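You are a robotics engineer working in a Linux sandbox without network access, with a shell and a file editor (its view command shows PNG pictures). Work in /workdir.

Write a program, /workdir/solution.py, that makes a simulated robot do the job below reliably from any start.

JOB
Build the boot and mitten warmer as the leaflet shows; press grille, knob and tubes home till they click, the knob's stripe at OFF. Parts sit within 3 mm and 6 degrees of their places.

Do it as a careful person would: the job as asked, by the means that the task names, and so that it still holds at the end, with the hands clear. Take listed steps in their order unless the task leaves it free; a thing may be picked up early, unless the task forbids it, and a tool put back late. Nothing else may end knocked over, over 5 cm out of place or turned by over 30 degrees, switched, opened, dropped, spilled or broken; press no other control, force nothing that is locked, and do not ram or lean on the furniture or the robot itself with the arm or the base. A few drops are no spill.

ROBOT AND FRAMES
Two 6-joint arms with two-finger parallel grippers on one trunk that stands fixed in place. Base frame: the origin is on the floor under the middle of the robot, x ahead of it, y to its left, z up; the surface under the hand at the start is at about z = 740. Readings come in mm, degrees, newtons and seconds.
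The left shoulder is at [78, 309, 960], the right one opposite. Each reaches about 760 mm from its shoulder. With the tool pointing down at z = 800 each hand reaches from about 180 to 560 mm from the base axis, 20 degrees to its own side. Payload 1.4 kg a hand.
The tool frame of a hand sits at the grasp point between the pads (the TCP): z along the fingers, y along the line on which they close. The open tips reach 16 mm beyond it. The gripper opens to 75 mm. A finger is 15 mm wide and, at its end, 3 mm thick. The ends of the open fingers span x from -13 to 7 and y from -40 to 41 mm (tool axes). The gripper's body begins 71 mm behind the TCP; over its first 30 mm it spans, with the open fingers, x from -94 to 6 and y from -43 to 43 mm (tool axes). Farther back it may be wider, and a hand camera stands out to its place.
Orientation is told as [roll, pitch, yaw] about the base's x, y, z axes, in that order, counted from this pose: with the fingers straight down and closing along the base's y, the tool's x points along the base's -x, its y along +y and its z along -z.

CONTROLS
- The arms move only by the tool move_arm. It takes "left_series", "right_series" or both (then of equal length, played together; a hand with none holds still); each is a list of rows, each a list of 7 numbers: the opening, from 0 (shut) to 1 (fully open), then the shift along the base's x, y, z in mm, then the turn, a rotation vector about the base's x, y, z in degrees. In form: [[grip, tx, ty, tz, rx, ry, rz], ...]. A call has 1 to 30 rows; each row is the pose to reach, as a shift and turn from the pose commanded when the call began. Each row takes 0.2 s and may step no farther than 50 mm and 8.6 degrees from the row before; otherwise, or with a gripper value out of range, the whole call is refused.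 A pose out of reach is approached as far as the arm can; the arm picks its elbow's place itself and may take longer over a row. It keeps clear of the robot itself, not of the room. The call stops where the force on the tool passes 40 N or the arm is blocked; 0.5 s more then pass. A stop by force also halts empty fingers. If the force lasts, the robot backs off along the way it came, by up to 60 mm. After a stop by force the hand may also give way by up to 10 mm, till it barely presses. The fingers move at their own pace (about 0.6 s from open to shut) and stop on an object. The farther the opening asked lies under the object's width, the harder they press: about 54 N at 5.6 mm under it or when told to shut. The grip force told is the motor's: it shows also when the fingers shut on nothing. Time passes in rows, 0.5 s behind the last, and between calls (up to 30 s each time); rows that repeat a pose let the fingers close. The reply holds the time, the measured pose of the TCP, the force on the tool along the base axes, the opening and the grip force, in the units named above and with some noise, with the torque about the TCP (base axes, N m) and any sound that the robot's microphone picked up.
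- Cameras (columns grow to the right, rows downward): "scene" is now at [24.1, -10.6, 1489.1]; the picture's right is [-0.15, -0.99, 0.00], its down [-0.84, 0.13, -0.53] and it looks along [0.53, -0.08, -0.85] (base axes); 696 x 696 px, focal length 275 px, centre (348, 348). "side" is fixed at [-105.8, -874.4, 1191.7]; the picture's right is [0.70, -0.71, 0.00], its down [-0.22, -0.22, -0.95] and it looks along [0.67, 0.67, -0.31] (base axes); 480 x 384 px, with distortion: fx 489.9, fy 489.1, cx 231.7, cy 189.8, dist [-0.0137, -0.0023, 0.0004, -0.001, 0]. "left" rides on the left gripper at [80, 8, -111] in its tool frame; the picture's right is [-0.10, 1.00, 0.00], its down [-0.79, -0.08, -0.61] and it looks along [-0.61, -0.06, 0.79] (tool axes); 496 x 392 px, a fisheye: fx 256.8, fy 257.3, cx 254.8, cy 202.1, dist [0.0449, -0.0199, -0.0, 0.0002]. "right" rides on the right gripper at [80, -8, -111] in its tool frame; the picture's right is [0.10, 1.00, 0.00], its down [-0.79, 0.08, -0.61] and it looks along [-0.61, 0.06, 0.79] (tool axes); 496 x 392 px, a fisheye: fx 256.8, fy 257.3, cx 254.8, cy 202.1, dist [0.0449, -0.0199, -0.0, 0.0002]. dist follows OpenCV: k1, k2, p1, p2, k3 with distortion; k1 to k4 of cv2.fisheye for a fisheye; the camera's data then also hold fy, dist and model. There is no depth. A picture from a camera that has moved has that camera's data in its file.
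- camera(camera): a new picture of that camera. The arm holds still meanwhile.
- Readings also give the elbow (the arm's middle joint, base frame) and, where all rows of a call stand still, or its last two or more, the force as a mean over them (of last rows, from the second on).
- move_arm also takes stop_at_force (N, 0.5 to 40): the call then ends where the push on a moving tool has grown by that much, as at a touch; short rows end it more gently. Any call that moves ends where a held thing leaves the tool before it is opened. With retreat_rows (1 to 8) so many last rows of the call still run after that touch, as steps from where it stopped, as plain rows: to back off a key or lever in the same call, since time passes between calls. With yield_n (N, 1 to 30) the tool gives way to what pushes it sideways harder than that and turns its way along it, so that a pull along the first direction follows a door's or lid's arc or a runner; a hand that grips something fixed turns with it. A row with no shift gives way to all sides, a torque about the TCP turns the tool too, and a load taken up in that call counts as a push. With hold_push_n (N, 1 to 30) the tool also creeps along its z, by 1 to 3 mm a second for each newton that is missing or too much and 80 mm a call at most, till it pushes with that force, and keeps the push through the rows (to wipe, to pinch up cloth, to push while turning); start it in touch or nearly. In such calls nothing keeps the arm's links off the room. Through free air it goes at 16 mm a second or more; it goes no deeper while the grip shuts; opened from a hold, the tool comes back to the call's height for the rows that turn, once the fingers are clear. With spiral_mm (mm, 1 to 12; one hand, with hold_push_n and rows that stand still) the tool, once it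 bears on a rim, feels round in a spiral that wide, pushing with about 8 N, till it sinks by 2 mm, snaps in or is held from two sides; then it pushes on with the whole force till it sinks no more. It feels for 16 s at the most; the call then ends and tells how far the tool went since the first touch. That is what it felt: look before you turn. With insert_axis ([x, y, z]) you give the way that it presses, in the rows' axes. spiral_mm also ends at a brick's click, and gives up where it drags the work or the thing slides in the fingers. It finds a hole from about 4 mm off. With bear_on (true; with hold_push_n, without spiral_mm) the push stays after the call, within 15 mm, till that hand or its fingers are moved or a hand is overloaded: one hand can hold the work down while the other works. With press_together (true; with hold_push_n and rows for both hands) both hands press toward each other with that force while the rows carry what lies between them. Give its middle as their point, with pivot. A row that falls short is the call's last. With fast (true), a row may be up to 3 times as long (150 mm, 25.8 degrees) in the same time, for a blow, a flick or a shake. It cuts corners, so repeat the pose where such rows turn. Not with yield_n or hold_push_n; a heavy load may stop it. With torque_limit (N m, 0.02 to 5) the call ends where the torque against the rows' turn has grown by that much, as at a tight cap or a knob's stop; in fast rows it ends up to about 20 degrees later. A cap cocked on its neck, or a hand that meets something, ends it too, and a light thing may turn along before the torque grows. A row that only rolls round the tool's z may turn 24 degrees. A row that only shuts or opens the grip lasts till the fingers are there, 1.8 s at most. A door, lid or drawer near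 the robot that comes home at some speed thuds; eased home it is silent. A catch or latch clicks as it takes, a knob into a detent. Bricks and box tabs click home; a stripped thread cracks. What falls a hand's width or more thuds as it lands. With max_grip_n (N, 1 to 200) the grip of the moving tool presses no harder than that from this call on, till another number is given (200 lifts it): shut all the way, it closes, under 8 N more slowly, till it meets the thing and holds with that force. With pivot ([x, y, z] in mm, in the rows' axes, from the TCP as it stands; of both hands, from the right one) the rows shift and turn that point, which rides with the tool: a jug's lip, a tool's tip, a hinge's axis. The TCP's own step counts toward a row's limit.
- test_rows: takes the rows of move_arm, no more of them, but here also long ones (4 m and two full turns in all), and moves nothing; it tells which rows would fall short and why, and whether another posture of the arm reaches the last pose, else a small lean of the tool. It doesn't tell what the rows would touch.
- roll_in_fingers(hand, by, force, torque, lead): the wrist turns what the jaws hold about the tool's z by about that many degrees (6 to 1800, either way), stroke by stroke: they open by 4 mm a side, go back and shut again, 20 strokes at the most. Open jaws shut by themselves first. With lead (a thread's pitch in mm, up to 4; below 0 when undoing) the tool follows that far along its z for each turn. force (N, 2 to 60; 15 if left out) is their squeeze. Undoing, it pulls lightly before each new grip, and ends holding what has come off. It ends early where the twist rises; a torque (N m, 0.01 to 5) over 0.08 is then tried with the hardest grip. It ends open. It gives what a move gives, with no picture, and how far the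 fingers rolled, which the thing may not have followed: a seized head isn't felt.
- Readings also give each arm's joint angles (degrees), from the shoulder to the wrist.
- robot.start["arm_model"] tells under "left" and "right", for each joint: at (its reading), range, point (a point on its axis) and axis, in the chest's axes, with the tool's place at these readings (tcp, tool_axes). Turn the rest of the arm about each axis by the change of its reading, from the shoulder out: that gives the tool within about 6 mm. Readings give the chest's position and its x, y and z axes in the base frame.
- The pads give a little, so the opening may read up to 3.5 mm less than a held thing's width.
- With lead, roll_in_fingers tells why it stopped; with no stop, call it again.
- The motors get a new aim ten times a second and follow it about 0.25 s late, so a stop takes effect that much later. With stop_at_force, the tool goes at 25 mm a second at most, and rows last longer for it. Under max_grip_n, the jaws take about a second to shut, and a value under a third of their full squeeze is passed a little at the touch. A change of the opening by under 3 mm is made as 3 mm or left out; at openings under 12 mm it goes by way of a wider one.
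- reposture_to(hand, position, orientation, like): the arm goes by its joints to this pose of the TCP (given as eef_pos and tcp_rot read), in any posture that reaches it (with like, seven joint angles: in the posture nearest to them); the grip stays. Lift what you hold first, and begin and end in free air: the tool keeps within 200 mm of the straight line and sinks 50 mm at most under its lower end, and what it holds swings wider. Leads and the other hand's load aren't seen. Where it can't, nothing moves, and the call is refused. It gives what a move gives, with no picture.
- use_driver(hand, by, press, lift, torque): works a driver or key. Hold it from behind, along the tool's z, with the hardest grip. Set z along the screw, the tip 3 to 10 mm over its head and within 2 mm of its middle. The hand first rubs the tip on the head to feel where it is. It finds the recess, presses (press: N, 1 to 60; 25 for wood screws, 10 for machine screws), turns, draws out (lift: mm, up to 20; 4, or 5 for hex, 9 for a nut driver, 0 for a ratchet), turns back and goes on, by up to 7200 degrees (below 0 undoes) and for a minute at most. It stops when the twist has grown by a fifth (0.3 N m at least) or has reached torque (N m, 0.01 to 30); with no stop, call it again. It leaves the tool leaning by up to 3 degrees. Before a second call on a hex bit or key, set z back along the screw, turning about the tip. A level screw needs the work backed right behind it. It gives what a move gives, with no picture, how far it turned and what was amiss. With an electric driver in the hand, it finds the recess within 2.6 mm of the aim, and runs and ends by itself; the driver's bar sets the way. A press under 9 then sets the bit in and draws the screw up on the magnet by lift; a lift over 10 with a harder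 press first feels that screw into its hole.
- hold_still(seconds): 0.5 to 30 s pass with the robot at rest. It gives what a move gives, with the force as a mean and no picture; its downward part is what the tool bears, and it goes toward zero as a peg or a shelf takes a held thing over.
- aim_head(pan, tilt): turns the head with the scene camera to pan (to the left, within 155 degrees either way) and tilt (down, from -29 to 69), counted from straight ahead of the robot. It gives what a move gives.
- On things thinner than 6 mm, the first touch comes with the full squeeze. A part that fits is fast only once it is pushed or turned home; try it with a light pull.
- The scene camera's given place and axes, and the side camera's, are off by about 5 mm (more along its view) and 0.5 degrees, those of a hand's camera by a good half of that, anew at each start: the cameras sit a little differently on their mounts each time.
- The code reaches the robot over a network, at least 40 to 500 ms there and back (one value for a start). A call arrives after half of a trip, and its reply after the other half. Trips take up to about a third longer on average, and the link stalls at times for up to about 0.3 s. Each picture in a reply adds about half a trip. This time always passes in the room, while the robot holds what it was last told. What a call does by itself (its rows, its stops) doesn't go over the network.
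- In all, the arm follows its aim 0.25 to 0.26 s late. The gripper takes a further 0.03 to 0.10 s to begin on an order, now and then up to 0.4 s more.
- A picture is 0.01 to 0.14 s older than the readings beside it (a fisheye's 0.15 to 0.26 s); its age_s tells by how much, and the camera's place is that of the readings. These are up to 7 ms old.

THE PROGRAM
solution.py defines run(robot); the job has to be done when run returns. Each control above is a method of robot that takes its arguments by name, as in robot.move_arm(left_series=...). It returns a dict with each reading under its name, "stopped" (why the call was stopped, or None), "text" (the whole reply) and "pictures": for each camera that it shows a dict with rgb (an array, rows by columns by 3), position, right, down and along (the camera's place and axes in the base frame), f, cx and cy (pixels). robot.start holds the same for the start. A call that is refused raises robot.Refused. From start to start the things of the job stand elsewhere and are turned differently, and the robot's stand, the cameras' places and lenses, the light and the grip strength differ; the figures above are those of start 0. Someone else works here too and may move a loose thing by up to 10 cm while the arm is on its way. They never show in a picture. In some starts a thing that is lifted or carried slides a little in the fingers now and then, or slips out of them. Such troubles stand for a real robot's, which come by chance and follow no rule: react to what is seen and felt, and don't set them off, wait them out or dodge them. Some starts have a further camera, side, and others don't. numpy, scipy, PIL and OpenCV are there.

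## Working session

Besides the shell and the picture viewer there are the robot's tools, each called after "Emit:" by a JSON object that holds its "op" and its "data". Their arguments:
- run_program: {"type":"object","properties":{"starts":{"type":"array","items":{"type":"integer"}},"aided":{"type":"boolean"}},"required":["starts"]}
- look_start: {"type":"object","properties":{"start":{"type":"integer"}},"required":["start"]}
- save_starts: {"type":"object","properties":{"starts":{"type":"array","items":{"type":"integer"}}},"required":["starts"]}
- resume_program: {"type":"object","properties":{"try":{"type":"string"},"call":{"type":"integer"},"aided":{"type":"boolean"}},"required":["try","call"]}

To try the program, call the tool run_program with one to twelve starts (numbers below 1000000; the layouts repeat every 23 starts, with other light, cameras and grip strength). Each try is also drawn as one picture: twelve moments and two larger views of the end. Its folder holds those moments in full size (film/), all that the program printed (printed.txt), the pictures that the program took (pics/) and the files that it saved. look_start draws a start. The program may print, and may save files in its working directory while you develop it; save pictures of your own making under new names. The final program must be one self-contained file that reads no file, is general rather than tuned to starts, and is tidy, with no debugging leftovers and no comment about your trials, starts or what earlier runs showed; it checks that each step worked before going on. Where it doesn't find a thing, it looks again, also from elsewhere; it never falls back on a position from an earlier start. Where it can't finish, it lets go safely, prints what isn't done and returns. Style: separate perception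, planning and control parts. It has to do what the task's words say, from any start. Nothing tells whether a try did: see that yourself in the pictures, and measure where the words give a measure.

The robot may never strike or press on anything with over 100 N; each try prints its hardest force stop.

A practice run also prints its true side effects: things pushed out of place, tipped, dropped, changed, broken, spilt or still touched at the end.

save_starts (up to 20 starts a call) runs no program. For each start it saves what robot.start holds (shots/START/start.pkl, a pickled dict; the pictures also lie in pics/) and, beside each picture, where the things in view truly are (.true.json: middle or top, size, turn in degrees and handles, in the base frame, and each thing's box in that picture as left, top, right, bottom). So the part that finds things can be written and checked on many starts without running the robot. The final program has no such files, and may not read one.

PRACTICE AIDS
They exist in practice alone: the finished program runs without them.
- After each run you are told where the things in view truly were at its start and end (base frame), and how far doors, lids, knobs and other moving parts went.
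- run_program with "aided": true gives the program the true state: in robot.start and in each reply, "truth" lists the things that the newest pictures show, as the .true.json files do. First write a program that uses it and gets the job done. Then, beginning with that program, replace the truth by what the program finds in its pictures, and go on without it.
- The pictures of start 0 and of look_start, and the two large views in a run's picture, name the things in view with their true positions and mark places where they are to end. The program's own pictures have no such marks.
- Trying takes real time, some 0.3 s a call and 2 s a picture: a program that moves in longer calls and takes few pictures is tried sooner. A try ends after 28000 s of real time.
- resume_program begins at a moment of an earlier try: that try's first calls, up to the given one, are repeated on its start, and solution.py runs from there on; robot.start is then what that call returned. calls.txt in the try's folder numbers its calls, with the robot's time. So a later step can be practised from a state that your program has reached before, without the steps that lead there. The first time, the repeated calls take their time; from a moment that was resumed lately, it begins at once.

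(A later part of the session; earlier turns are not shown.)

```bash
cd /workdir; cat src/h_control.py
```

```text
# ======================================================================================
# Control of one arm
# ======================================================================================

class Blocked(Exception):
    """An arm could not make a move."""


class Arm:
    """Moves one hand.  Poses are true ones, except for `command`, which is as the motors see it."""

    ROWS_A_CALL = 30
    DITHER = np.array([1, 1, -1, 1, 1, 1]) * 0.5 * DEG      # shakes the joints free of friction

    def __init__(self, robot, side, calibration):
        self.robot, self.side, self.calibration = robot, side, calibration
        self.q, self.play, self.bias = None, np.zeros(6), np.zeros(6)
        self.sounds = []            # of latches, each with the posture in which it was heard
        self.read(robot.start)
        self.command = self.q.copy()
        self.opening = self.width

    def read(self, reply):
        pose = shift(reply[self.side + "_eef_pos"])
        pose[:3, :3] = Rotation.from_euler("xyz", reply[self.side + "_tcp_rot"], True).as_matrix()
        q = solve_joints(self.side, pose @ POINTING_DOWN)
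        if self.q is not None:
            self.play = np.clip(self.play + (q - self.q) / (0.15 * DEG), -1, 1)
        self.q, self.width = q, reply[self.side + "_width"]
        self.sounds += [(sound, q) for sound in re.findall("snap|pop", reply.get("heard") or "")]

    def listen(self):
        """The sounds since the last time, each with the place of the hand."""
        sounds, self.sounds = self.sounds, []
        return [(sound, origin(self.calibration.tool(self.side, q))) for sound, q in sounds]

    def tool(self):
        return self.calibration.tool(self.side, self.q - FLEX * (self.command - self.q), self.play)

    def joints_for(self, pose):
        return self.calibration.joints(self.side, pose, self.play)

    def send(self, postures, opening=None):
        """Commands some postures, one a row."""
        postures = np.clip(postures, JOINT_LOW - [0, 0, 0.05, 0, 0, 0], JOINT_HIGH)
        self.opening = self.opening if opening is None else opening
        rows, last = [], self.command
        for q in postures:
            step = difference(forward(self.side, last), forward(self.side, q))
            count = int(max(np.linalg.norm(step[:3]) / 46, np.linalg.norm(step[3:]) / (8 * DEG))) + 1
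            rows += list(np.linspace(last, q, count + 1)[1:])
            last = q
        for k in range(0, len(rows), self.ROWS_A_CALL):
            q = np.array(rows[k:k + self.ROWS_A_CALL])
            steps = difference(forward(self.side, self.command), forward(self.side, q))
            grip = np.full(len(q), np.clip(self.opening / FULL_OPENING, 0, 1))
            series = np.c_[grip, steps[:, :3], steps[:, 3:] / DEG].tolist()
            reply = self.robot.move_arm(**{self.side + "_series": series})
            self.command = q[-1]
            self.read(reply)
            if reply["stopped"] or "out of reach" in reply["text"]:
                self.resync()
                raise Blocked(reply["stopped"] or "a pose is out of reach")

    def resync(self):
        """Makes the robot's commanded pose, which a stop leaves unknown, the present one."""
        self.command, self.bias = self.q, np.zeros(6)
        pose = forward(self.side, self.q)
        turns = Rotation.from_matrix((pose @ inverse(POINTING_DOWN))[:3, :3]).as_euler("xyz", True)
        with suppress(self.robot.Refused):
            self.read(self.robot.reposture_to(hand=self.side, position=origin(pose).tolist(),
                                              orientation=turns.tolist(),
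                                              like=np.insert(self.q / DEG, 2, 0).tolist()))

    def settle(self):
        """Waits until the arm is at rest even in a picture, which lags behind the readings."""
        self.read(self.robot.hold_still(seconds=0.5))

    def set_opening(self, opening):
        self.send([self.command], opening)

    def follow(self, postures, gaps, opening=None):
        """Goes along a planned way, the slower the nearer it comes to things."""
        tools = forward(self.side, postures)
        steps = difference(tools[:-1], tools[1:])
        far = np.linalg.norm(steps[:, :3], axis=1)
        turned = np.linalg.norm(steps[:, 3:], axis=1)
        pace = np.clip(0.9 * np.minimum(gaps[:-1], gaps[1:]), 12, 44)
        time = np.r_[0, np.cumsum(np.maximum(far / pace, turned / (pace / 44 * 7.8 * DEG)) + 1e-6)]
        moments = np.linspace(0, time[-1], int(time[-1]) + 2)[1:]
        self.bias = np.zeros(6)
        self.send(np.stack([np.interp(moments, time, joint) for joint in postures.T], -1), opening)
        if np.abs(difference(tools[-1], forward(self.side, self.q))[:3]).max() > 25:
            self.resync()
            raise Blocked("the arm fell short of its way")

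    def pushing(self, force, point):
        """By how much the command must lead the joints for a point of the tool to exert a force."""
        point = apply(self.tool(), [point])[0]
        return joint_torques(self.side, self.q, force, point) * (1 + FLEX) / STIFFNESS

    def steer(self, stages, point=PINCH, dither=1.0, circling=0.0):
        """Goes straight through stages: a pose, a downward force at a point, a number of rows.

        With `circling`, a level force of that size goes round and round meanwhile.
        """
        pose, postures = self.tool(), []
        lead = self.command - self.joints_for(pose)
        for next_pose, force, rows in stages:
            shares = np.arange(1, rows + 1) / rows
            next_lead = self.pushing(-force * UP, point) + self.bias
            postures += list(self.joints_for(between(pose, next_pose, shares))
                             + lead + shares[:, None] * (next_lead - lead))
            pose, lead = next_pose, next_lead
        row = np.arange(len(postures))
        fading = np.clip(row[::-1] / 3, 0, 1)[:, None]
        sideways = np.array([self.pushing(np.eye(3)[k], point) for k in (0, 1)])
        round_about = np.c_[np.cos(row * np.pi / 3), np.sin(row * np.pi / 3)] @ sideways
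        shaking = (-1.0) ** row[:, None] * self.DITHER
        self.send(postures + fading * (dither * shaking + circling * round_about))

    def hover(self, pose, rows=3):
        """Goes to a pose in free air, and learns by how much the joints fall short there."""
        self.steer([(pose, 0, rows), (pose, 0, 5)])
        self.bias = self.bias + 0.6 * np.clip(self.joints_for(pose) - self.q, -DEG, DEG)

    def relax(self):
        """Takes all force off whatever the hand holds or touches."""
        self.steer([(self.tool(), 0, 5)], dither=0.6)

    def rise(self, by, along=None):
        """Goes up as far as the joints allow, by default along the pads."""
        tool = self.tool()
        heights = np.linspace(by, 0, 11)
        poses = shift(heights[:, None] * (rising(tool) if along is None else along)) @ tool
        margins = joint_margin(self.joints_for(poses))
        k = np.argmax(margins >= min(margins[-1], 0))
        self.steer([(poses[k], 0, int(heights[k] / 8) + 1)], dither=0)


class Insertion:
    """Feels a held part into its seat.  Offsets are those of its foot from the seat's mouth.

    A small sideways push unlatches a tube, so a part that goes on one is not pushed to the
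    bottom, but is left to sink the last few mm by its weight.
    """

    HOVER = 7.0
    PRESSES = (21.0, 27.0)          # N

    def __init__(self, arm, grasp, goal, seat):
        to_foot = shift(0, 0, -seat.kind.length / 2)
        self.arm, self.goal, self.depth = arm, goal, seat.depth
        self.at_mouth = shift(0, 0, seat.depth) @ goal @ grasp
        self.foot = origin(inverse(grasp) @ to_foot)
        self.mouth = apply(self.at_mouth, [self.foot])[0]
        self.tolerance = min(0.45 * seat.depth, 8)
        self.dip, self.touch = (4.5, 0.0) if seat.on else (1.0, 3.0)            # mm, N
        self.circles = (0.8, 1.2) if seat.on else (1.1, 1.6, 2.2)               # N
        self.floor = 4.5 * bool(seat.on) - seat.depth

    def tool_at(self, aside, height):
        return shift(*aside[:2], height) @ self.at_mouth

    def offset(self):
        return apply(self.arm.tool(), [self.foot])[0] - self.mouth

    def steer(self, aside, stages, **options):
        stages = [(self.tool_at(aside, height), force, rows) for height, force, rows in stages]
        self.arm.steer(stages, self.foot, **options)
        return self.offset()[2]

    def is_in(self):
        offset = self.offset()
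        return offset[2] < self.tolerance - self.depth and np.linalg.norm(offset[:2]) < 14

    def seek(self, aside):
        """Sets the part down and rubs it round until it drops in; tells whether it did."""
        self.arm.hover(self.tool_at(aside, self.HOVER))
        rim = 0.0
        height = self.steer(aside, [(-self.dip, 0, 6), (-self.dip, self.touch, 5)])
        for force in (*self.circles, None):
            if height < rim - 2.5:
                height = rim = self.sink()
            if self.is_in() or force is None or np.linalg.norm(self.offset()[:2] - aside[:2]) > 7:
                break
            rim = height if abs(height - rim) > 2.5 else rim
            height = self.steer(aside, [(rim - self.dip, self.touch, 14)], dither=0, circling=force)
        return self.is_in()

    def sink(self):
        """Lowers a part that seems to have entered its seat."""
        aside = self.offset()
        rows = int(np.clip((aside[2] - self.floor) / 2, 1, 8))
        return self.steer(aside, [(self.floor, 0, rows), (self.floor, 1.3 * self.touch, 7)])

    def withdraw(self):
        here = self.offset()
        self.steer(here, [(here[2], 0, 3), (max(here[2], 0) + SEAT_RISE, 0, 4)], dither=0.5)

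    def press(self):
        """Presses and eases off, and again harder if the part has not snapped in."""
        here = self.offset()
        for force in self.PRESSES:
            try:
                self.steer(here, [(here[2], force, 7), (here[2], force, 3), (here[2], 0, 8)], dither=0.6)
            except Blocked:
                self.steer(here, [(here[2], 0, 5)], dither=0.6)
            if self.arm.sounds and self.arm.sounds[-1][0] == "snap":
                break

    def resists_pull(self):
        here = self.offset()
        lifted = self.steer(here, [(here[2], -4, 3), (here[2], -4, 5)]) - here[2]
        self.steer(here, [(here[2], 0, 4), (here[2], self.touch, 3), (here[2], 0, 3)])
        return lifted < 2.5
```

```bash
cd /workdir; cat src/i_job.py
```

```text
# ======================================================================================
# The job
# ======================================================================================

class Setback(Exception):
    """A step did not work, and can be tried again."""


@dataclass
class Hold:
    """A part in a hand; the grasps are the tool's pose in the part's frame."""
    arm: Arm
    part: Thing
    grasp: np.ndarray           # as last seen
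    taken: np.ndarray           # as the fingers closed


def squared_up(grasp):
    """A grasp as it is once the pads have centred the part and turned it parallel to them."""
    pose = inverse(grasp)
    pose = aligned(pose, pose[:3, 2] * [1, 0, 1])
    pose[1, 3] = 0
    return inverse(pose)


def side_of(pose):
    return "left" if origin(pose)[1] > 0 else "right"


class Builder:
    PATIENCE = 20               # tries without progress after which the job is given up
    SURE_ODDS = 8.0
    AIMS = ((0, 0), (0, 0), (4, 0), (-4, 0), (0, 3.5), (0, -3.5), (8, 0), (-8, 0))

    def __init__(self, robot):
        self.robot = robot
        self.steps = leaflet_steps()
        self.world = World(self.steps)
        self.calibration = Calibration()
        self.arms = {side: Arm(robot, side, self.calibration) for side in MIRROR}
        self.eyes = Perception(robot, self.arms, self.world, self.calibration)
        self.grasp_planner = GraspPlanner(self.world, self.calibration)
        self.path_planner = PathPlanner(self.world, self.calibration)
        self.hold = None
        self.calibrated = set()
        self.tries = 0              # since the last progress
        self.looked_from = []       # postures from which a part could not be made out
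        self.suspects = []          # parts of which one has been heard to unlatch

    # ---- getting about ----

    def travel(self, arm, goal, opening=None):
        """Takes an arm to a posture, the other one being out of the way."""
        if goal is not PARKED:
            self.park(self.arms[OTHER[arm.side]])
        load = (self.hold.part, self.hold.grasp) if self.hold and self.hold.arm is arm else None
        widest = max(opening or 0, arm.width)
        cramped = widest > arm.width + 3 and self.room_of(arm, widest) < 8
        way = self.path_planner.route(arm.side, arm.q, goal, arm.width if cramped else widest, load)
        if way is None:
            raise Setback("no free way for the arm")
        arm.follow(*way, None if cramped else opening)
        if cramped:
            arm.set_opening(opening)

    def room_of(self, arm, opening):
        return self.path_planner.arm_gaps(arm.side, arm.q[None], opening, None)[0]

    def park(self, arm):
        if np.abs(arm.q - PARKED).max() > 5 * DEG:
            self.travel(arm, PARKED)

    def calibrate(self, arm):
        """Looks at the base from the postures in which an arm is least well known."""
        side = arm.side
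        postures = self.path_planner.viewpoints(side, origin(self.world.base.pose), (250, 330), 55)

        def doubt(q):
            covariance = self.calibration.uncertainty(partial(self.calibration.tool, side, q, 0))
            return np.trace(covariance[:3, :3]) + 200 ** 2 * np.trace(covariance[3:, 3:])

        postures = list(postures[::len(postures) // 60 + 1])
        postures.sort(key=lambda q, middle=np.median(postures, 0): -self.path_planner.travel_of(q, middle))
        good_looks = 0
        for _ in range(min(9, len(postures))):
            self.travel(arm, postures.pop(), FULL_OPENING)
            good_looks += self.eyes.look(side).shows_base
            if good_looks == 5:
                break
            if good_looks:
                postures.sort(key=doubt)
        if good_looks < 2:
            raise Setback("the hand's camera does not find the base")
        self.calibrated.add(side)

    def ready_arm(self, side):
        if side not in self.calibrated:
            self.calibrate(self.arms[side])
        return self.arms[side]

    # ---- finding things ----

    def survey(self, fallen=False):
        """Looks over the table with the head's camera, the arms being out of the way."""
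        for arm in self.arms.values():
            self.park(arm)
        for pan in (None, 0, 30, -30):
            if pan is not None:
                self.robot.aim_head(pan=pan, tilt=55)
            view = self.eyes.look("scene")
            if view.shows_base:
                self.eyes.find_table(view)
                self.eyes.take_stock(view, fallen)
                return view
        raise Setback("the base is not to be seen")

    def locate(self, kind):
        """The loose parts of a kind; if all are lost, the hands' cameras search the table."""
        def found():
            return [part for part in self.world.loose(kind) if part.pose is not None]

        if not found():
            view = self.survey(fallen=True)
            spots = self.world.spots(WORK_AREA.clip(None, [840, 760]), 25, 10) + (TABLE_HEIGHT + 15) * UP
            solids = self.world.solids()
            spots = spots[clearance(spots[:, None], 0, solids) > 5]
            wanted = 1 + 8.0 * ~view.sees(spots, solids)
            for part in self.world.loose(kind):
                if part.last_place is not None:
                    wanted += 20 * (np.linalg.norm((spots - part.last_place)[:, :2], axis=1) < 110)
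            for _ in range(12):
                if found():
                    break
                wanted *= 1 - 0.9 * self.look_among(spots, wanted)
        if not found():
            raise Setback(f"no {kind.name} is to be seen")
        return found()

    def has_dropped_into(self, seats):
        """Looks whether a part that was lost over one of some seats is in it, if only partly."""
        for part, seat in itertools.product(self.world.loose(seats[0].kind), seats):
            goal = self.world.goal(seat)
            if part.pose is None and part.last_place is not None and np.linalg.norm(
                    (part.last_place - origin(goal))[:2]) < 30:
                arm = self.ready_arm(side_of(goal))
                view = self.look_at(arm, Thing(part.shape, goal), arm.q)
                part.rest_at(goal, seat)
                if self.eyes.measure_seated(view, part) or self.eyes.find_stuck(view, part, seat):
                    return True
                part.lose()
        return False

    def look_among(self, spots, wanted):
        """Takes stock from over the most wanted of some spots; tells which ones that has covered."""
        near = np.linalg.norm(spots[:, None] - spots, axis=-1) < 110
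        k = (near @ wanted).argmax()
        arm = self.ready_arm(side_of(shift(spots[k])))
        posture = self.path_planner.viewpoint(arm.side, Thing(BOOT, shift(spots[k])), arm.q)
        if posture is None:
            return near[k]
        self.travel(arm, posture, FULL_OPENING)
        view = self.eyes.look(arm.side)
        self.eyes.take_stock(view, fallen=True)
        covered = view.sees(spots, self.world.solids()) & (np.linalg.norm(spots - view.eye, axis=1) < 400)
        return covered | (np.linalg.norm(spots - spots[k], axis=1) < 60)

    def look_at(self, arm, thing, near, unlike=()):
        """A view of a thing from well above it."""
        posture = self.path_planner.viewpoint(arm.side, thing, near, unlike)
        if posture is None:
            raise Setback("no place to look from")
        self.travel(arm, posture, FULL_OPENING)
        return self.eyes.look(arm.side)

    def study(self, part, move):
        """Measures a loose part from above, with the hand that is to take it; tells which."""
        arm = self.ready_arm(move.side if move else side_of(part.pose))
        near = arm.joints_for(move.start @ move.grasp) if move else arm.q
        for _ in range(3):
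            view = self.look_at(arm, part, near, self.looked_from)
            if self.eyes.study(view, part):
                if part.shape in TUBES and part.foot_odds < self.SURE_ODDS:
                    self.find_foot(arm, part, view)
                return arm.side
            if part.pose is None:
                break
            self.looked_from.append(arm.q)
        part.lose()
        raise Setback(f"the {part.shape.name} is not where it was")

    def find_foot(self, arm, tube, view):
        """Looks at a tube from close by until it is clear which end is its foot."""
        tube.weigh_ends(0.5 * foot_evidence(view, tube.shape, tube.pose))
        postures = []
        while tube.foot_odds < self.SURE_ODDS and len(postures) < 4:
            postures.append(self.path_planner.side_view(arm.side, tube, arm.q, postures))
            if postures[-1] is None:
                return
            self.travel(arm, postures[-1], FULL_OPENING)
            view = self.eyes.look(arm.side)
            if not self.eyes.study(view, tube):
                raise Setback(f"the {tube.shape.name} is not where it was")
            tube.weigh_ends(foot_evidence(view, tube.shape, tube.pose))

    # ---- taking a part and letting it go ----

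    def reach_for(self, move):
        """Brings the open fingers round a part, after a last look, and shuts them."""
        arm, part = self.arms[move.side], move.part
        part.pose = move.start
        planned = move.start @ move.grasp
        opening = self.grasp_planner.widest_opening(arm.side, part, planned, move.opening)
        self.travel(arm, arm.joints_for(risen(planned, LOOK_RISE)), opening)
        arm.hover(risen(planned, LOOK_RISE), 1)
        measure = self.eyes.measure_seated if part.seat else self.eyes.measure
        if measure(self.eyes.look(arm.side), part) is False:
            raise Setback(f"the {part.shape.name} is not as expected")
        tool = part.pose @ move.grasp
        if not within(planned, tool, 9, 9):
            raise Setback(f"the {part.shape.name} lies otherwise than planned")
        arm.steer([(risen(tool, 20), 0, 3), (tool, 0, 6), (tool, 0, 4)])
        for limit in (10, 5):
            miss = np.linalg.norm(difference(arm.tool() @ shift(PINCH), tool @ shift(PINCH))[:3])
            if miss > limit:
                raise Setback("something is in the fingers' way")
            if miss > 1.8:
                arm.bias = arm.bias + 0.6 * (arm.joints_for(tool) - arm.q)
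                arm.steer([(tool, 0, 6)])
        self.grip(arm, part, move.sure)

    def grip(self, arm, part, sure=True):
        grasp = inverse(part.pose) @ arm.tool()
        arm.set_opening(0)
        if not -4 < arm.width - part.shape.width < (3 if sure else 35):
            part.doubt = None
            raise Setback(f"the fingers did not close on the {part.shape.name}")
        if arm.width < part.shape.width + 1:
            grasp = squared_up(grasp)
        self.hold, part.held = Hold(arm, part, grasp, grasp), True

    def check_hold(self):
        """Notes where the held part is, or that it has slipped out."""
        hold = self.hold
        hold.part.pose = hold.arm.tool() @ inverse(hold.grasp)
        if hold.arm.width < 0.5 * hold.part.shape.width:
            self.hold = None
            hold.part.lose()
            raise Setback(f"the {hold.part.shape.name} slipped out of the fingers")

    def look_at_hold(self):
        """Measures how the part sits in the fingers; returns the view."""
        hold = self.hold
        self.check_hold()
        view = self.eyes.look(hold.arm.side)
        slid = not within(inverse(hold.taken), inverse(hold.grasp), 3, 3)
        grasp = self.eyes.measure_held(view, hold.part, hold.arm.tool(),
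                                       [hold.taken] + [hold.grasp] * slid)
        hold.grasp = hold.grasp if grasp is None else grasp
        self.check_hold()
        return view

    def let_go(self, pose, seat=None):
        """Opens the fingers on a part that rests at a pose, and takes the hand up and away."""
        arm, part = self.hold.arm, self.hold.part
        clicked = part.clicked
        opening = self.grasp_planner.widest_opening(arm.side, part, arm.tool(), arm.width + 9)
        arm.set_opening(opening)
        self.hold = None
        part.rest_at(pose, seat)
        part.clicked = clicked
        arm.rise(LOOK_RISE)

    def place_among(self, stops):
        """The best pose at one of some stops for the held part, as it now sits in the fingers."""
        hold = self.hold
        pose = self.grasp_planner.place_for(hold.arm.side, hold.part, hold.grasp, stops)
        if pose is None:
            raise Setback(f"the {hold.part.shape.name} cannot be placed as it is held")
        return pose

    def put_down(self, stops):
        """Puts the held part on the table at one of some stops."""
        hold, arm, goal = self.hold, self.hold.arm, self.place_among(stops)
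        self.travel(arm, arm.joints_for(shift(0, 0, 20) @ goal @ hold.grasp))
        self.look_at_hold()
        tool = goal @ hold.grasp
        arm.hover(shift(0, 0, 10) @ tool)
        arm.steer([(tool, 0, 5), (tool, 1.5, 4)])
        arm.relax()
        self.check_hold()
        self.let_go(shift(*(origin(hold.part.pose) - origin(goal))[:2], 0) @ goal)

    # ---- fitting a part ----

    def line_up(self, seat, goal=None):
        """Looks at the held part and a seat from just over it; goes there if no goal is set."""
        hold, arm = self.hold, self.hold.arm
        for _ in range(3):
            if goal is None:
                goal = self.place_among([Stop(self.world.goal(seat), seat)])
                insertion = Insertion(arm, hold.grasp, goal, seat)
                self.travel(arm, arm.joints_for(insertion.tool_at((0, 0), SEAT_RISE + 3)))
                arm.hover(insertion.tool_at((0, 0), SEAT_RISE), 1)
            self.calibration.doubt_base(0.7, 0.2)
            view, carrier = self.look_at_hold(), self.world.part_in(seat.on)
            if carrier and self.eyes.measure_seated(view, carrier) is False:
                carrier.clicked = False
            self.check_latches()
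            exact = self.world.goal(seat)
            goal = exact if seat.kind is KNOB else spun_like(exact, goal)
            insertion = Insertion(arm, hold.grasp, goal, seat)
            if within(arm.tool(), insertion.tool_at((0, 0), SEAT_RISE), 20, 12):
                return insertion
            goal = None
        raise Setback(f"the {seat.kind.name} cannot be lined up with its place")

    def fit(self, seat):
        """Feels the held part into a seat, presses it home if it is to click, and lets it go."""
        hold, arm, goal = self.hold, self.hold.arm, None
        for aim in self.AIMS:
            insertion = self.line_up(seat, goal)
            goal = insertion.goal
            across = insertion.at_mouth[:3, 1]
            if insertion.seek(aim[0] * np.cross(across, UP) + aim[1] * across):
                break
            insertion.withdraw()
        else:
            raise Setback(f"the {seat.kind.name} does not go in")
        self.check_hold()
        if insertion.offset()[2] < -seat.depth - insertion.tolerance:
            raise Setback(f"the {seat.kind.name} finds nothing to rest on")
        self.check_latches()
        hold.part.pose, hold.part.seat = goal, seat
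        if seat.clicks:
            self.press_home(insertion)
        elif not seat.on:
            arm.relax()
        self.let_go(goal, seat)
        self.calibration.doubt_base(1, 0.3)
        self.confirm(arm, hold.part)

    def heed_sounds(self):
        """Puts each snap and pop down to the latching part nearest to the hand; tells of any."""
        sounds = [sound for arm in self.arms.values() for sound in arm.listen()]
        for sound, place in sounds:
            parts = sorted((part for part in self.world.parts if part.seat and part.seat.clicks),
                           key=lambda part: np.linalg.norm((origin(part.pose) - place)[:2]))
            self.suspects = parts[1:] if sound == "pop" else []
            if parts:
                parts[0].clicked = sound == "snap"
        return bool(sounds)

    def check_latches(self):
        self.heed_sounds()
        for part in self.world.parts:
            if part.seat and part.seat.clicks and not part.clicked:
                raise Setback(f"the {part.shape.name} has come loose")

    def press_home(self, insertion):
        """Presses the held part until it clicks, letting it right itself between presses.

        One that stays silent may have been home already; then another is the loose one.
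        """
        arm, part, silent = self.hold.arm, self.hold.part, True
        for attempt in range(3):
            if attempt:
                arm.relax()
                arm.set_opening(arm.width + 7)
                self.hold, part.held = None, False
                self.grip(arm, part)
                insertion = Insertion(arm, inverse(part.pose) @ arm.tool(), part.pose, part.seat)
            insertion.press()
            silent &= not self.heed_sounds()
            if part.clicked or silent and attempt:
                break
        if silent and insertion.resists_pull() and not self.heed_sounds():
            part.clicked = True
            if self.suspects:
                self.suspects.pop(0).clicked = False

    def set_aside(self, part):
        """Takes a part out of its seat and puts it on the table."""
        move = self.grasp_planner.next_move([part], [])
        if move is None:
            raise Setback(f"the {part.shape.name} cannot be taken out")
        self.carry(move)

    def put_right(self, part):
        """Takes a new hold on a part that is in its seat but not home, to turn and press it.

        A tube that does not click even so may be upside down, and is taken out again.
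        """
        for rider in self.world.riders(part):
            self.set_aside(rider)
        move = self.grasp_planner.righting_move(part)
        if move is None:
            raise Setback(f"the {part.shape.name} cannot be reached")
        arm = self.ready_arm(move.side)
        self.confirm(arm, part, self.look_at(arm, part, arm.joints_for(move.start @ move.grasp)))
        if self.world.is_home(part):
            return
        self.grasp_planner.failures.append(move.start @ move.grasp)
        self.reach_for(move)
        part.pose = spun_like(self.world.goal(part.seat), part.pose)
        if part.shape is KNOB:
            self.turn_to_off()
        if not part.clicked:
            insertion = Insertion(arm, self.hold.grasp, part.pose, part.seat)
            insertion.steer((0, 0), [(insertion.offset()[2], 2, 6)])
            self.press_home(insertion)
        self.let_go(part.pose, part.seat)
        self.calibration.doubt_base(1, 0.3)
        self.confirm(arm, part)
        if part.shape in TUBES and not part.clicked:
            self.set_aside(part)
            part.weigh_ends(-part.foot_odds - 3)
        if not (part.seat and self.world.is_home(part)):
            raise Setback(f"the {part.shape.name} does not go home")

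    def turn_to_off(self):
        arm, knob = self.hold.arm, self.hold.part
        goal, grasp = self.world.goal(knob.seat), inverse(knob.pose) @ arm.tool()
        count = int(abs(difference(knob.pose, goal)[5]) / (3 * DEG)) + 2
        poses = between(knob.pose, goal, np.linspace(0, 1, count))
        arm.steer([(pose @ grasp, 0, 1) for pose in poses] + [(goal @ grasp, 0, 4)])
        knob.pose = goal

    def confirm(self, arm, part, view=None):
        """Makes sure that a part is in its seat, looking from elsewhere if it seems not to be.

        The knob is also looked at anew if its stripe does not show.
        """
        postures = []
        seen = self.eyes.measure_seated(view or self.eyes.look(arm.side), part)
        while (seen is False or not seen and part.shape is KNOB) and len(postures) < 2:
            postures.append(arm.q)
            seen = self.eyes.measure_seated(self.look_at(arm, part, arm.q, postures), part)
        if seen is False:
            for lost in self.world.riders(part) + [part]:
                lost.lose()
            raise Setback(f"the {part.shape.name} is not in its place")

    # ---- the order of things ----

    def supply(self, seats):
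        """Makes one move that brings a part nearer to one of some seats."""
        if self.has_dropped_into(seats):
            return
        planner, parts = self.grasp_planner, self.locate(seats[0].kind)
        move = planner.next_move(parts, seats)
        part = move.part if move else parts[self.tries % len(parts)]
        for _ in range(2):
            side = self.study(part, move)
            move = planner.next_move([part], seats) or planner.clearing_move(part)
            if move is None:
                raise Setback(f"the {part.shape.name} cannot be reached")
            if move.side == side and move.part is part:
                break
            part = move.part
        self.carry(move)

    def carry(self, move):
        """Takes a part, and fits it or puts it down; the planner will shun what leads nowhere."""
        arm, part, failures = self.ready_arm(move.side), move.part, self.grasp_planner.failures
        failures.append(move.start @ move.grasp)
        self.reach_for(move)
        part.seat = None
        arm.rise(LOOK_RISE + 10, UP)
        self.look_at_hold()
        failures[-1] = move.goal @ move.grasp
        if move.seat:
            self.fit(move.seat)
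        else:
            self.put_down([Stop(move.goal)])
        if move.seat or self.tries < 2:
            failures.pop()

    def next_task(self):
        """The first thing that the leaflet asks and that is not done; None if there is none."""
        self.heed_sounds()
        for step in self.steps:
            for part in map(self.world.part_in, step):
                if part and not self.world.is_home(part):
                    return partial(self.put_right, part)
            seats = [seat for seat in step if not self.world.part_in(seat)]
            if seats:
                return partial(self.supply, seats)
        return None

    def undone(self):
        seats = [(seat, self.world.part_in(seat)) for step in self.steps for seat in step]
        return [seat.kind.name for seat, part in seats if not (part and self.world.is_home(part))]

    def inspect(self):
        """Looks the finished warmer over."""
        arm = self.ready_arm(side_of(self.world.base.pose))
        view = self.look_at(arm, self.world.base, arm.q)
        for part in self.world.parts:
            self.confirm(arm, part, view)
        if self.undone():
            raise Setback("the knob is not at OFF")

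    def clear_hands(self):
        """After a setback: puts down what is held, and takes the hands up from the things."""
        if self.hold:
            with suppress(Setback):
                self.check_hold()
        if self.hold and self.hold.part.seat:
            self.hold.arm.relax()
            self.let_go(self.hold.part.pose, self.hold.part.seat)
        for arm in self.arms.values():
            held = self.hold and self.hold.arm is arm
            if not held and arm.opening == 0:
                arm.set_opening(min(arm.width + 15, FULL_OPENING))
            if held or self.room_of(arm, arm.width) < 20:
                arm.rise(LOOK_RISE)
        if self.hold:
            self.look_at_hold()
            self.put_down(self.grasp_planner.relay_stops(self.hold.part))

    def build(self):
        """Works through the leaflet until all is done, or until it gets no further."""
        fewest_left, troubled = len(self.undone()), False
        while self.tries < self.PATIENCE:
            try:
                if troubled:
                    self.clear_hands()
                troubled = False
                if self.world.base.pose is None:
                    self.survey()
                task = self.next_task()
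                if task is None:
                    self.inspect()
                    return
                task()
            except (Setback, Blocked, self.robot.Refused) as trouble:
                print(f"Setback: {trouble}.")
                troubled = True
            self.tries += 1
            if len(self.undone()) < fewest_left:
                self.tries, fewest_left = 0, len(self.undone())
                self.grasp_planner.failures.clear()
                self.looked_from.clear()

    def finish(self):
        """Leaves the hands empty and clear of the table."""
        for action in (self.clear_hands, *(partial(self.park, arm) for arm in self.arms.values())):
            with suppress(Setback, Blocked, self.robot.Refused):
                action()


def run(robot):
    builder = Builder(robot)
    try:
        builder.build()
    finally:
        builder.finish()
        undone = builder.undone()
        print(f"Not done: {', '.join(undone)}." if undone else "The warmer is built.")
```

```bash
cd /workdir; cat src/g_planning.py
```

```text
# ======================================================================================
# Planning: how to take a part, where to put it down, and the way there
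# ======================================================================================

PARKED = np.array([-55, 0, 92, 78, 90, 0]) * DEG
ARM_ROOM = 25.0         # kept around an arm on its way
LOOK_RISE = 30.0        # how far over a part the hand stops to look at it
SEAT_RISE = 12.0        # how far over the rim of its seat a part stops to be looked at


def rising(tool):
    """The way up from a grasp that leads along the pads."""
    closing = tool[..., :3, 1]
    return unit(UP - closing * closing[..., 2:])


def risen(tool, by):
    return shift(by * rising(tool)) @ tool


def hand_gaps(side, tools, openings, solids, growth=0.03):
    """Clearances of the hand, whose parts count as larger the farther back they are."""
    centres, radii = hand_balls(side, openings)
    radii = radii + np.clip(-growth * centres[..., 2], 0, 3)
    return clearance(apply(tools, centres), radii, solids, 20.0)


class Grasps:
    """The ways in which the hand fits on a kind of part: tool poses in the part's frame.

    Makeshift grasps, with the fingertips or askew, only serve to move it to a better place.
    """

    def __init__(self, kind, makeshift):
        if kind in TUBES:
            rows = [grid(np.arange(-90, 91, 6), kind.holds, 0, 0, 0)]
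            more = grid(np.r_[-90:-41:12, 42:91:12], kind.holds[::2], 0, [0, -18, 18, -36, 36], [3, 6])
        else:
            spins = np.arange(0, 360, 7.5) if kind is KNOB else 0
            tilts = np.arange(-40, 61, 5) if kind is KNOB else np.r_[-40:40:5, 40:91:2.5]
            rows = [grid(tilts, kind.holds, spins, 0, 0)]
            more = grid(tilts[tilts > 30], kind.holds[-2:], spins, 0, 5)
        tilt, hold, spin, skew, short = np.concatenate(rows + [more] * makeshift, 1)
        poses = (shift(0, 0, hold) @ turn(0, skew * DEG) @ tool_pose(spin * DEG, tilt * DEG)
                 @ shift(0, 0, -PINCH[2] - short))
        openings = (kind.width + 26 * np.abs(np.sin(skew * DEG))) / np.cos(skew * DEG) + 12 - short / 2
        gaps = np.min([hand_gaps(side, poses, openings, kind.solids(np.eye(4)), 0)
                       for side in MIRROR], 0)
        costs = (4 / (gaps.clip(0) + 1) + (0.02 if kind in TUBES else 0.08) * (hold - hold.min())
                 + (short > 0) * (5 + short / 2 + np.abs(skew) / 6))
        flips = turn(0, [0, np.pi] if kind in TUBES else [0])
        self.kind, self.poses = kind, (flips[:, None] @ poses[gaps > 2]).reshape(-1, 4, 4)
        self.openings, self.costs, self.sure = (np.tile(values[gaps > 2], len(flips))
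                                                for values in (openings, costs, short == 0))


@dataclass(eq=False)
class Stop:
    """A pose at which a part rests, and what it costs to have a hand on it there."""
    pose: np.ndarray
    seat: Seat = None
    costs: np.ndarray = None        # by hand and grasp
    frames: np.ndarray = None       # the best of the poses that look the same, by hand and grasp
    checked: bool = False           # against the things around it


@dataclass
class Move:
    """One hand takes a part, seen as lying at `start`, to `goal`."""
    part: Thing
    cost: float
    side: str
    grasp: np.ndarray               # the tool's pose in the part's frame
    opening: float                  # the least with which the fingers pass the part
    sure: bool
    start: np.ndarray
    goal: np.ndarray
    seat: Seat


class GraspPlanner:
    RELAY_COST = 2.5
    HIGH_COST = 14.0

    def __init__(self, world, calibration):
        self.world, self.calibration = world, calibration
        self.grasps = cache(Grasps)
        self.failures = []          # tool poses at which something went wrong

    @staticmethod
    def alike(kind):
        """The turns of a part that leave it looking the same."""
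        return turn(2, np.arange(0, 1 if kind is KNOB else 360, 7.5) * DEG)

    # ---- one hand on one part ----

    def obstacles(self, part):
        return [TABLE] + self.world.solids([part])

    def rate(self, side, tools, openings, sure, seat, solids):
        """The cost of having the hand at each of some poses on a part; inf where it cannot.

        With a makeshift grasp the hand may roll farther, and may brush against things.
        With no solids given, only the table is minded, and that roughly.
        """
        costs = np.full(len(tools), np.inf)
        rise = seat.depth + SEAT_RISE if seat else LOOK_RISE
        lean, roll = (np.pi - lean_of(tools)) / DEG, np.abs(tools[:, 2, 1])
        k = np.flatnonzero((lean < 78) & (roll < np.where(sure, 0.52, 0.75)))
        k = k[joint_margin(solve_joints(side, tools[k])) > -8]
        q = self.calibration.joints(side, tools[k])
        margin = np.minimum(joint_margin(q),
                            joint_margin(self.calibration.joints(side, risen(tools[k], rise))))
        k, q, margin = k[margin > 1], q[margin > 1], margin[margin > 1]
        openings, slack = (np.broadcast_to(values, len(tools))[k]
                           for values in (openings, np.where(sure, 0, 3)))
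        lowest = apply(tools[k], [(7, 0, 16), (-7, 0, 16), (95, 0, -112)])[..., 2].min(1)
        gaps = np.minimum(lowest - TABLE_HEIGHT - (openings / 2 + 3) * roll[k], 20)
        if solids and len(k):
            gaps = clearance(*self.calibration.link_balls(side, q), solids + TRUNK) - 10
            for height in (seat.recess if seat else 0, rise):
                free = gaps + slack > 1.5
                gaps[free] = np.minimum(gaps[free], hand_gaps(
                    side, risen(tools[k[free]], height), openings[free], solids + BODY_ROOM))
        leaning = ((lean[k] - 10) / 45) ** 2 * (1.0 if seat else 0.3)
        if seat:
            leaning += ((lean[k] - 54).clip(0) / 8) ** 2
        tightness = np.where(gaps > 1.5, 10 / gaps.clip(1), 10 - 2 * gaps)
        costs[k] = np.where(gaps + slack > 1.5, tightness + 4 / margin + leaning + 4 * roll[k] ** 2,
                            np.inf)
        for failure in self.failures if len(k) else ():
            apart = difference(failure, tools[k]) / np.repeat([25, 15 * DEG], 3)
            costs[k] += 4 * np.exp(-0.5 * (apart ** 2).sum(1))
        return costs

    def assess(self, grasps, stop, solids):
        frames = stop.pose @ self.alike(grasps.kind)
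        tools = (frames[:, None] @ grasps.poses).reshape(-1, 4, 4)
        openings, sure = np.tile(grasps.openings, len(frames)), np.tile(grasps.sure, len(frames))
        costs = np.array([self.rate(side, tools, openings, sure, stop.seat, solids)
                          for side in MIRROR])
        if solids and not stop.seat:
            k = np.flatnonzero(np.isfinite(costs).any(0))
            eyes = origin(risen(tools[k], LOOK_RISE) @ nominal_camera("left"))
            costs[:, k] += 3 * np.any([solid.hides(origin(stop.pose), eyes, 0) for solid in solids], 0)
        costs = costs.reshape(2, len(frames), -1)
        stop.costs, stop.frames = costs.min(1) + grasps.costs / 2, frames[costs.argmin(1)]
        stop.checked = solids is not None
        if stop.seat:
            stop.costs[:, ~grasps.sure] = np.inf
        return stop

    def widest_opening(self, side, part, tool, least):
        """An opening that leaves the fingers more room around a part, if its neighbours allow."""
        openings = np.minimum(least + np.array([0, 3, 6, 9]), FULL_OPENING)
        gaps = hand_gaps(side, tool, openings, self.obstacles(part))
        return openings[gaps >= min(gaps[0] - 0.5, 4)].max()

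    def place_for(self, side, part, grasp, stops):
        """The best pose for a part, held as it is, at one of some stops; or None."""
        solids, best = self.obstacles(part), (np.inf, None)
        for stop in stops:
            frames = stop.pose @ self.alike(part.shape)
            costs = self.rate(side, frames @ grasp, part.shape.width + 9, False, stop.seat, solids)
            best = min(best, (costs.min(), frames[costs.argmin()]), key=lambda option: option[0])
        return best[1]

    # ---- sequences of moves ----

    def relay_stops(self, part):
        """Free places on the table where a part can be put down and taken anew."""
        kind = part.shape
        lying = kind in TUBES or lean_of(part.pose) > 40 * DEG
        reach = kind.length / 2 if lying else kind.radius
        spots = self.world.spots(np.array([[280, -500], [640, 500]]), 20, reach + 45)
        spots[:, 2] = TABLE_HEIGHT + 8
        x, y = spots[:, :2].T
        room = clearance(spots[:, None], reach, self.world.solids([part]), 70.0)
        chosen = []
        for k in np.argsort(-room + 0.05 * np.hypot(x - 400, y)):
            if room[k] > 18 and all(np.linalg.norm(spots[k] - spots[j]) > 95 for j in chosen):
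                chosen.append(k)
        stances = []
        if kind not in TUBES:
            stances += list(kind.standing() @ turn(2, np.arange(0, 360 if kind is KNOB else 1, 45) * DEG))
        if lying and kind.length > 2 * kind.radius:
            stances += list(kind.lying(np.arange(0, 360, 30) * DEG))
        return [Stop(shift(x[k], y[k], 0) @ stance) for k in chosen[:14] for stance in stances]

    def seat_stops(self, grasps, seats, solids):
        """Stops at some seats; one that would hamper the filling of another costs more."""
        def ease(stop):
            return np.sort(stop.costs.min(0)[grasps.sure].clip(0, 20))[:grasps.sure.sum() // 2].mean()

        stops = [self.assess(grasps, Stop(self.world.goal(seat), seat), solids) for seat in seats]
        harms = [sum(ease(self.assess(grasps, Stop(other.pose, other.seat),
                                      solids + grasps.kind.solids(stop.pose))) - ease(other)
                     for other in stops if other is not stop) for stop in stops]
        for stop, harm in zip(stops, harms):
            stop.costs += 1.5 * (harm - min(harms))
        return stops

    def cheapest_chain(self, first, relays, ends):
        """The cheapest list of stops from the first to an end, over two relays at most."""
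        def step(a, b):
            return (a.costs + b.costs).min()

        chains = [(0.0, [first])]
        best = (np.inf, None)
        for _ in range(3):
            for (cost, chain), end in itertools.product(chains, ends):
                best = min(best, (cost + step(chain[-1], end), chain + [end]), key=lambda c: c[0])
            chains = [min(((cost + step(chain[-1], relay) + self.RELAY_COST, chain + [relay])
                           for cost, chain in chains), key=lambda c: c[0], default=(np.inf, None))
                      for relay in relays]
            chains = sorted((c for c in chains if c[0] < best[0]), key=lambda c: c[0])[:40]
        return best

    def chain_move(self, part, seats, grasps):
        """The first move of the best way into one of some seats, or, with none, to a free place."""
        solids = self.obstacles(part)
        first = self.assess(grasps, Stop(part.pose), solids)
        if not np.isfinite(first.costs).any():
            return None
        ends = self.seat_stops(grasps, seats, solids)
        cost, chain = self.cheapest_chain(first, [], ends)
        least = first.costs.min() + min((end.costs.min() for end in ends), default=0)
        if cost > least + self.RELAY_COST + 3:
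            relays = [self.assess(grasps, stop, None) for stop in self.relay_stops(part)
                      if np.linalg.norm(origin(stop.pose) - origin(part.pose)) > (0 if seats else 100)]
            while True:
                cost, chain = self.cheapest_chain(first, *((relays, ends) if seats else ([], relays)))
                unchecked = [stop for stop in chain or () if not stop.checked]
                if not unchecked:
                    break
                self.assess(grasps, unchecked[0], solids)
        return chain and self.move_between(part, cost, grasps, first, chain[1])

    @staticmethod
    def move_between(part, cost, grasps, first, second):
        hand, k = np.unravel_index((first.costs + second.costs).argmin(), first.costs.shape)
        return Move(part, cost, list(MIRROR)[hand], grasps.poses[k], grasps.openings[k],
                    grasps.sure[k], first.frames[hand, k], second.frames[hand, k], second.seat)

    def next_move(self, parts, seats):
        """The best first move that gets one of some parts nearer to a seat; None if there is none."""
        moves = []
        for makeshift in (False, True):
            if all(move.cost > self.HIGH_COST for move in moves):
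                moves += filter(None, (self.chain_move(part, seats, self.grasps(part.shape, makeshift))
                                       for part in parts))
        return min(moves, key=lambda move: move.cost, default=None)

    def clearing_move(self, part):
        """A move that takes the nearest loose neighbour, if it can be had, away from a part."""
        centres, radii = part.shape.balls()

        def gap(other):
            return clearance(apply(part.pose, centres), radii, other.shape.solids(other.pose), 99.0)

        others = [other for other in self.world.loose() if other is not part and other.pose is not None]
        moves = (self.next_move([other], []) for other in sorted(others, key=gap) if gap(other) < 70)
        return next(filter(None, moves), None)

    def righting_move(self, part):
        """A grasp on a part in its seat, with which to press or turn it; None if there is none."""
        grasps, goal = self.grasps(part.shape, False), self.world.goal(part.seat)
        first, second = (self.assess(grasps, Stop(pose, part.seat), self.obstacles(part))
                         for pose in (spun_like(goal, part.pose), goal))
        cost = (first.costs + second.costs).min()
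        return self.move_between(part, cost, grasps, first, second) if np.isfinite(cost) else None


class PathPlanner:
    def __init__(self, world, calibration):
        self.world, self.calibration = world, calibration
        self.random = np.random.default_rng(0)

    # ---- ways through the air ----

    def arm_gaps(self, side, q, opening, load):
        """Clearances of a whole arm in several postures; the load is a part and its grasp."""
        centres, radii = hand_balls(side, opening)
        solids = [TABLE] + TRUNK + self.world.solids([load[0]] if load else [])
        if load:
            inner, sizes = load[0].shape.balls()
            centres, radii = np.r_[centres, apply(inverse(load[1]), inner)], np.r_[radii, sizes]
        hand = apply(self.calibration.tool(side, q), centres)
        return np.minimum(clearance(hand, radii, solids + BODY_ROOM, 70.0),
                          clearance(*self.calibration.link_balls(side, q), solids, 70.0))

    @staticmethod
    def travel_of(q0, q1):
        """Roughly how far, in mm, the hand gets between postures."""
        return np.linalg.norm((q1 - q0) * [550, 450, 400, 280, 220, 130], axis=-1)

    def postures_along(self, q0, q1):
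        return np.linspace(q0, q1, int(self.travel_of(q0, q1) / 10) + 2)

    def escape(self, side, q, opening, load):
        """Postures along the straight way that best takes the hand from a tight place."""
        tool = self.calibration.tool(side, q)
        back = -tool[:3, 2]
        ways = unit([rising(tool), rising(tool) + back, back, back * [1, 1, 0.2], UP])
        lengths = np.arange(0, 121, 8)
        postures = self.calibration.joints(side, shift(ways[:, None] * lengths[:, None]) @ tool)
        gaps, margins = self.arm_gaps(side, postures, opening, load), joint_margin(postures)
        fine = (margins > min(margins[0, 0] - 0.1, 1)) & (gaps > np.maximum.accumulate(gaps, 1) - 1.5)
        merits = np.where(np.logical_and.accumulate(fine, 1),
                          np.minimum(gaps, ARM_ROOM) - 0.05 * lengths, -np.inf)
        way, last = np.unravel_index(merits.argmax(), merits.shape)
        return [q] + list(postures[way, 1:last + 1])

    def route(self, side, start, goal, opening, load=None):
        """Postures along a free way between two, and the clearance at each; or None."""
        out, back = (self.escape(side, q, opening, load) for q in (start, goal))
        ends = np.array([out[-1], back[-1]])
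        end_gaps = self.arm_gaps(side, ends, opening, load)

        def is_free(room, q0, q1):
            q = self.postures_along(q0, q1)
            needed = (end_gaps - 1.5 + 0.12 * self.travel_of(q[:, None], ends)).min(1)
            return (self.arm_gaps(side, q, opening, load) > np.minimum(needed, room)).all()

        for room in ARM_ROOM / np.array([1, 2, 4]):
            corners = list(ends) if is_free(room, *ends) else self.explore(*ends, partial(is_free, room))
            if corners:
                corners = out[:-1] + corners + back[-2::-1]
                q = np.concatenate([self.postures_along(a, b) for a, b in zip(corners, corners[1:])])
                return q, self.arm_gaps(side, q, opening, load)
        return None

    def explore(self, start, goal, is_free):
        """Grows random trees from both postures until they meet; returns the way's corners."""
        trees = [[[start]], [[goal]]]
        for attempt in range(300):
            mine, other = trees[attempt % 2], trees[1 - attempt % 2]
            aim = mine[0][0] + self.random.uniform(0, 0.6) * (other[0][0] - mine[0][0])
            aim = aim + self.random.normal([0, -22, 3, 10, 0, 0], [15, 15, 18, 18, 15, 20]) * DEG
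            aim = np.clip(aim, JOINT_LOW + 5 * DEG, JOINT_HIGH - 5 * DEG)
            branch = min(mine, key=lambda way: self.travel_of(way[-1], aim))
            share = min(1, self.random.uniform(40, 250) / self.travel_of(branch[-1], aim))
            new = branch[-1] + share * (aim - branch[-1])
            if is_free(branch[-1], new):
                mine.append(branch + [new])
                meeting = min(other, key=lambda way: self.travel_of(way[-1], new))
                if is_free(new, meeting[-1]):
                    way = mine[-1] + meeting[::-1]
                    return self.shortened(way[::-1] if attempt % 2 else way, is_free)
        return None

    @staticmethod
    def shortened(way, is_free):
        corners, k = [way[0]], 0
        while k < len(way) - 1:
            k = next(j for j in range(len(way) - 1, k, -1) if j == k + 1 or is_free(way[k], way[j]))
            corners.append(way[k])
        return corners

    # ---- places to look from ----

    def viewpoints(self, side, target, distances, room, off_axis=14):
        """Free postures from which the hand's camera has a point in the open half of its view."""
        heading, tilt, roll, distance = grid(np.arange(-140, 141, 20), np.arange(-38, 63, 11),
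                                             [-25, 0, 25], distances)
        sight = nominal_camera(side) @ turn(0, off_axis * DEG) @ shift(0, 0, distance)
        tools = turn(2, heading * DEG) @ turn(0, roll * DEG) @ tool_pose(0, tilt * DEG)
        tools = shift(target - origin(tools @ sight)) @ tools
        q = self.calibration.joints(side, tools)
        q = q[joint_margin(q) > 5]
        return q[self.arm_gaps(side, q, FULL_OPENING, None) > room] if len(q) else q

    def viewpoint(self, side, thing, near, unlike=()):
        """A posture, near a given one, with a clear and steep view of a thing; or None.

        It keeps away from the postures in `unlike`, and the hand stays over all loose parts.
        """
        target = origin(thing.pose)
        q = self.viewpoints(side, target, (220, 260, 310), 45)
        q = q[origin(self.calibration.tool(side, q))[:, 2] > TABLE_HEIGHT + 110] if len(q) else q
        if not len(q):
            return None
        eyes = origin(self.calibration.hand_camera(side, q, 0))
        costs = (0.5 * self.travel_of(q, near) + 400 * (1 - unit(eyes - target)[:, 2])
                 + np.linalg.norm(eyes - target, axis=1))
        for other in unlike:
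            costs += 400 * np.exp(-(self.travel_of(q, other) / 150) ** 2)
        points = np.concatenate([solid.corners()[::3] for solid in thing.shape.solids(thing.pose)])
        solids = self.world.solids([thing])
        best = np.argsort(costs)[:40]
        hidden = [np.any([solid.hides(eye, points, -1) for solid in solids], 0).mean()
                  for eye in eyes[best]]
        return q[best[(costs[best] + 500 * np.array(hidden)).argmin()]]

    def side_view(self, side, tube, near, unlike):
        """A posture with a close view of both ends of a tube from the side; or None."""
        target = origin(tube.pose)
        q = np.concatenate([self.viewpoints(side, target, (135, 150, 165, 180, 200, 230), 16, angle)
                            for angle in (14, 27)])
        if not len(q):
            return None
        cameras = self.calibration.hand_camera(side, q, 0)
        way = origin(cameras) - target
        ends = apply(inverse(cameras) @ tube.pose, np.outer([-1, 1], UP) * (tube.shape.length / 2 + 6))
        off_middle = np.abs(np.arctan2(ends[..., 1], ends[..., 2]) / DEG + 20.5).max(1)
        costs = (np.linalg.norm(way, axis=1) + 100 * (1 - unit(way)[:, 2])
                 + 100 * np.abs(unit(way) @ tube.pose[:3, 2]) + 0.05 * self.travel_of(q, near)
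                 + 40 * (off_middle - 18).clip(0))
        for other in unlike:
            costs += 100 * np.exp(-(self.travel_of(q, other) / 100) ** 2)
        return q[costs.argmin()]
```

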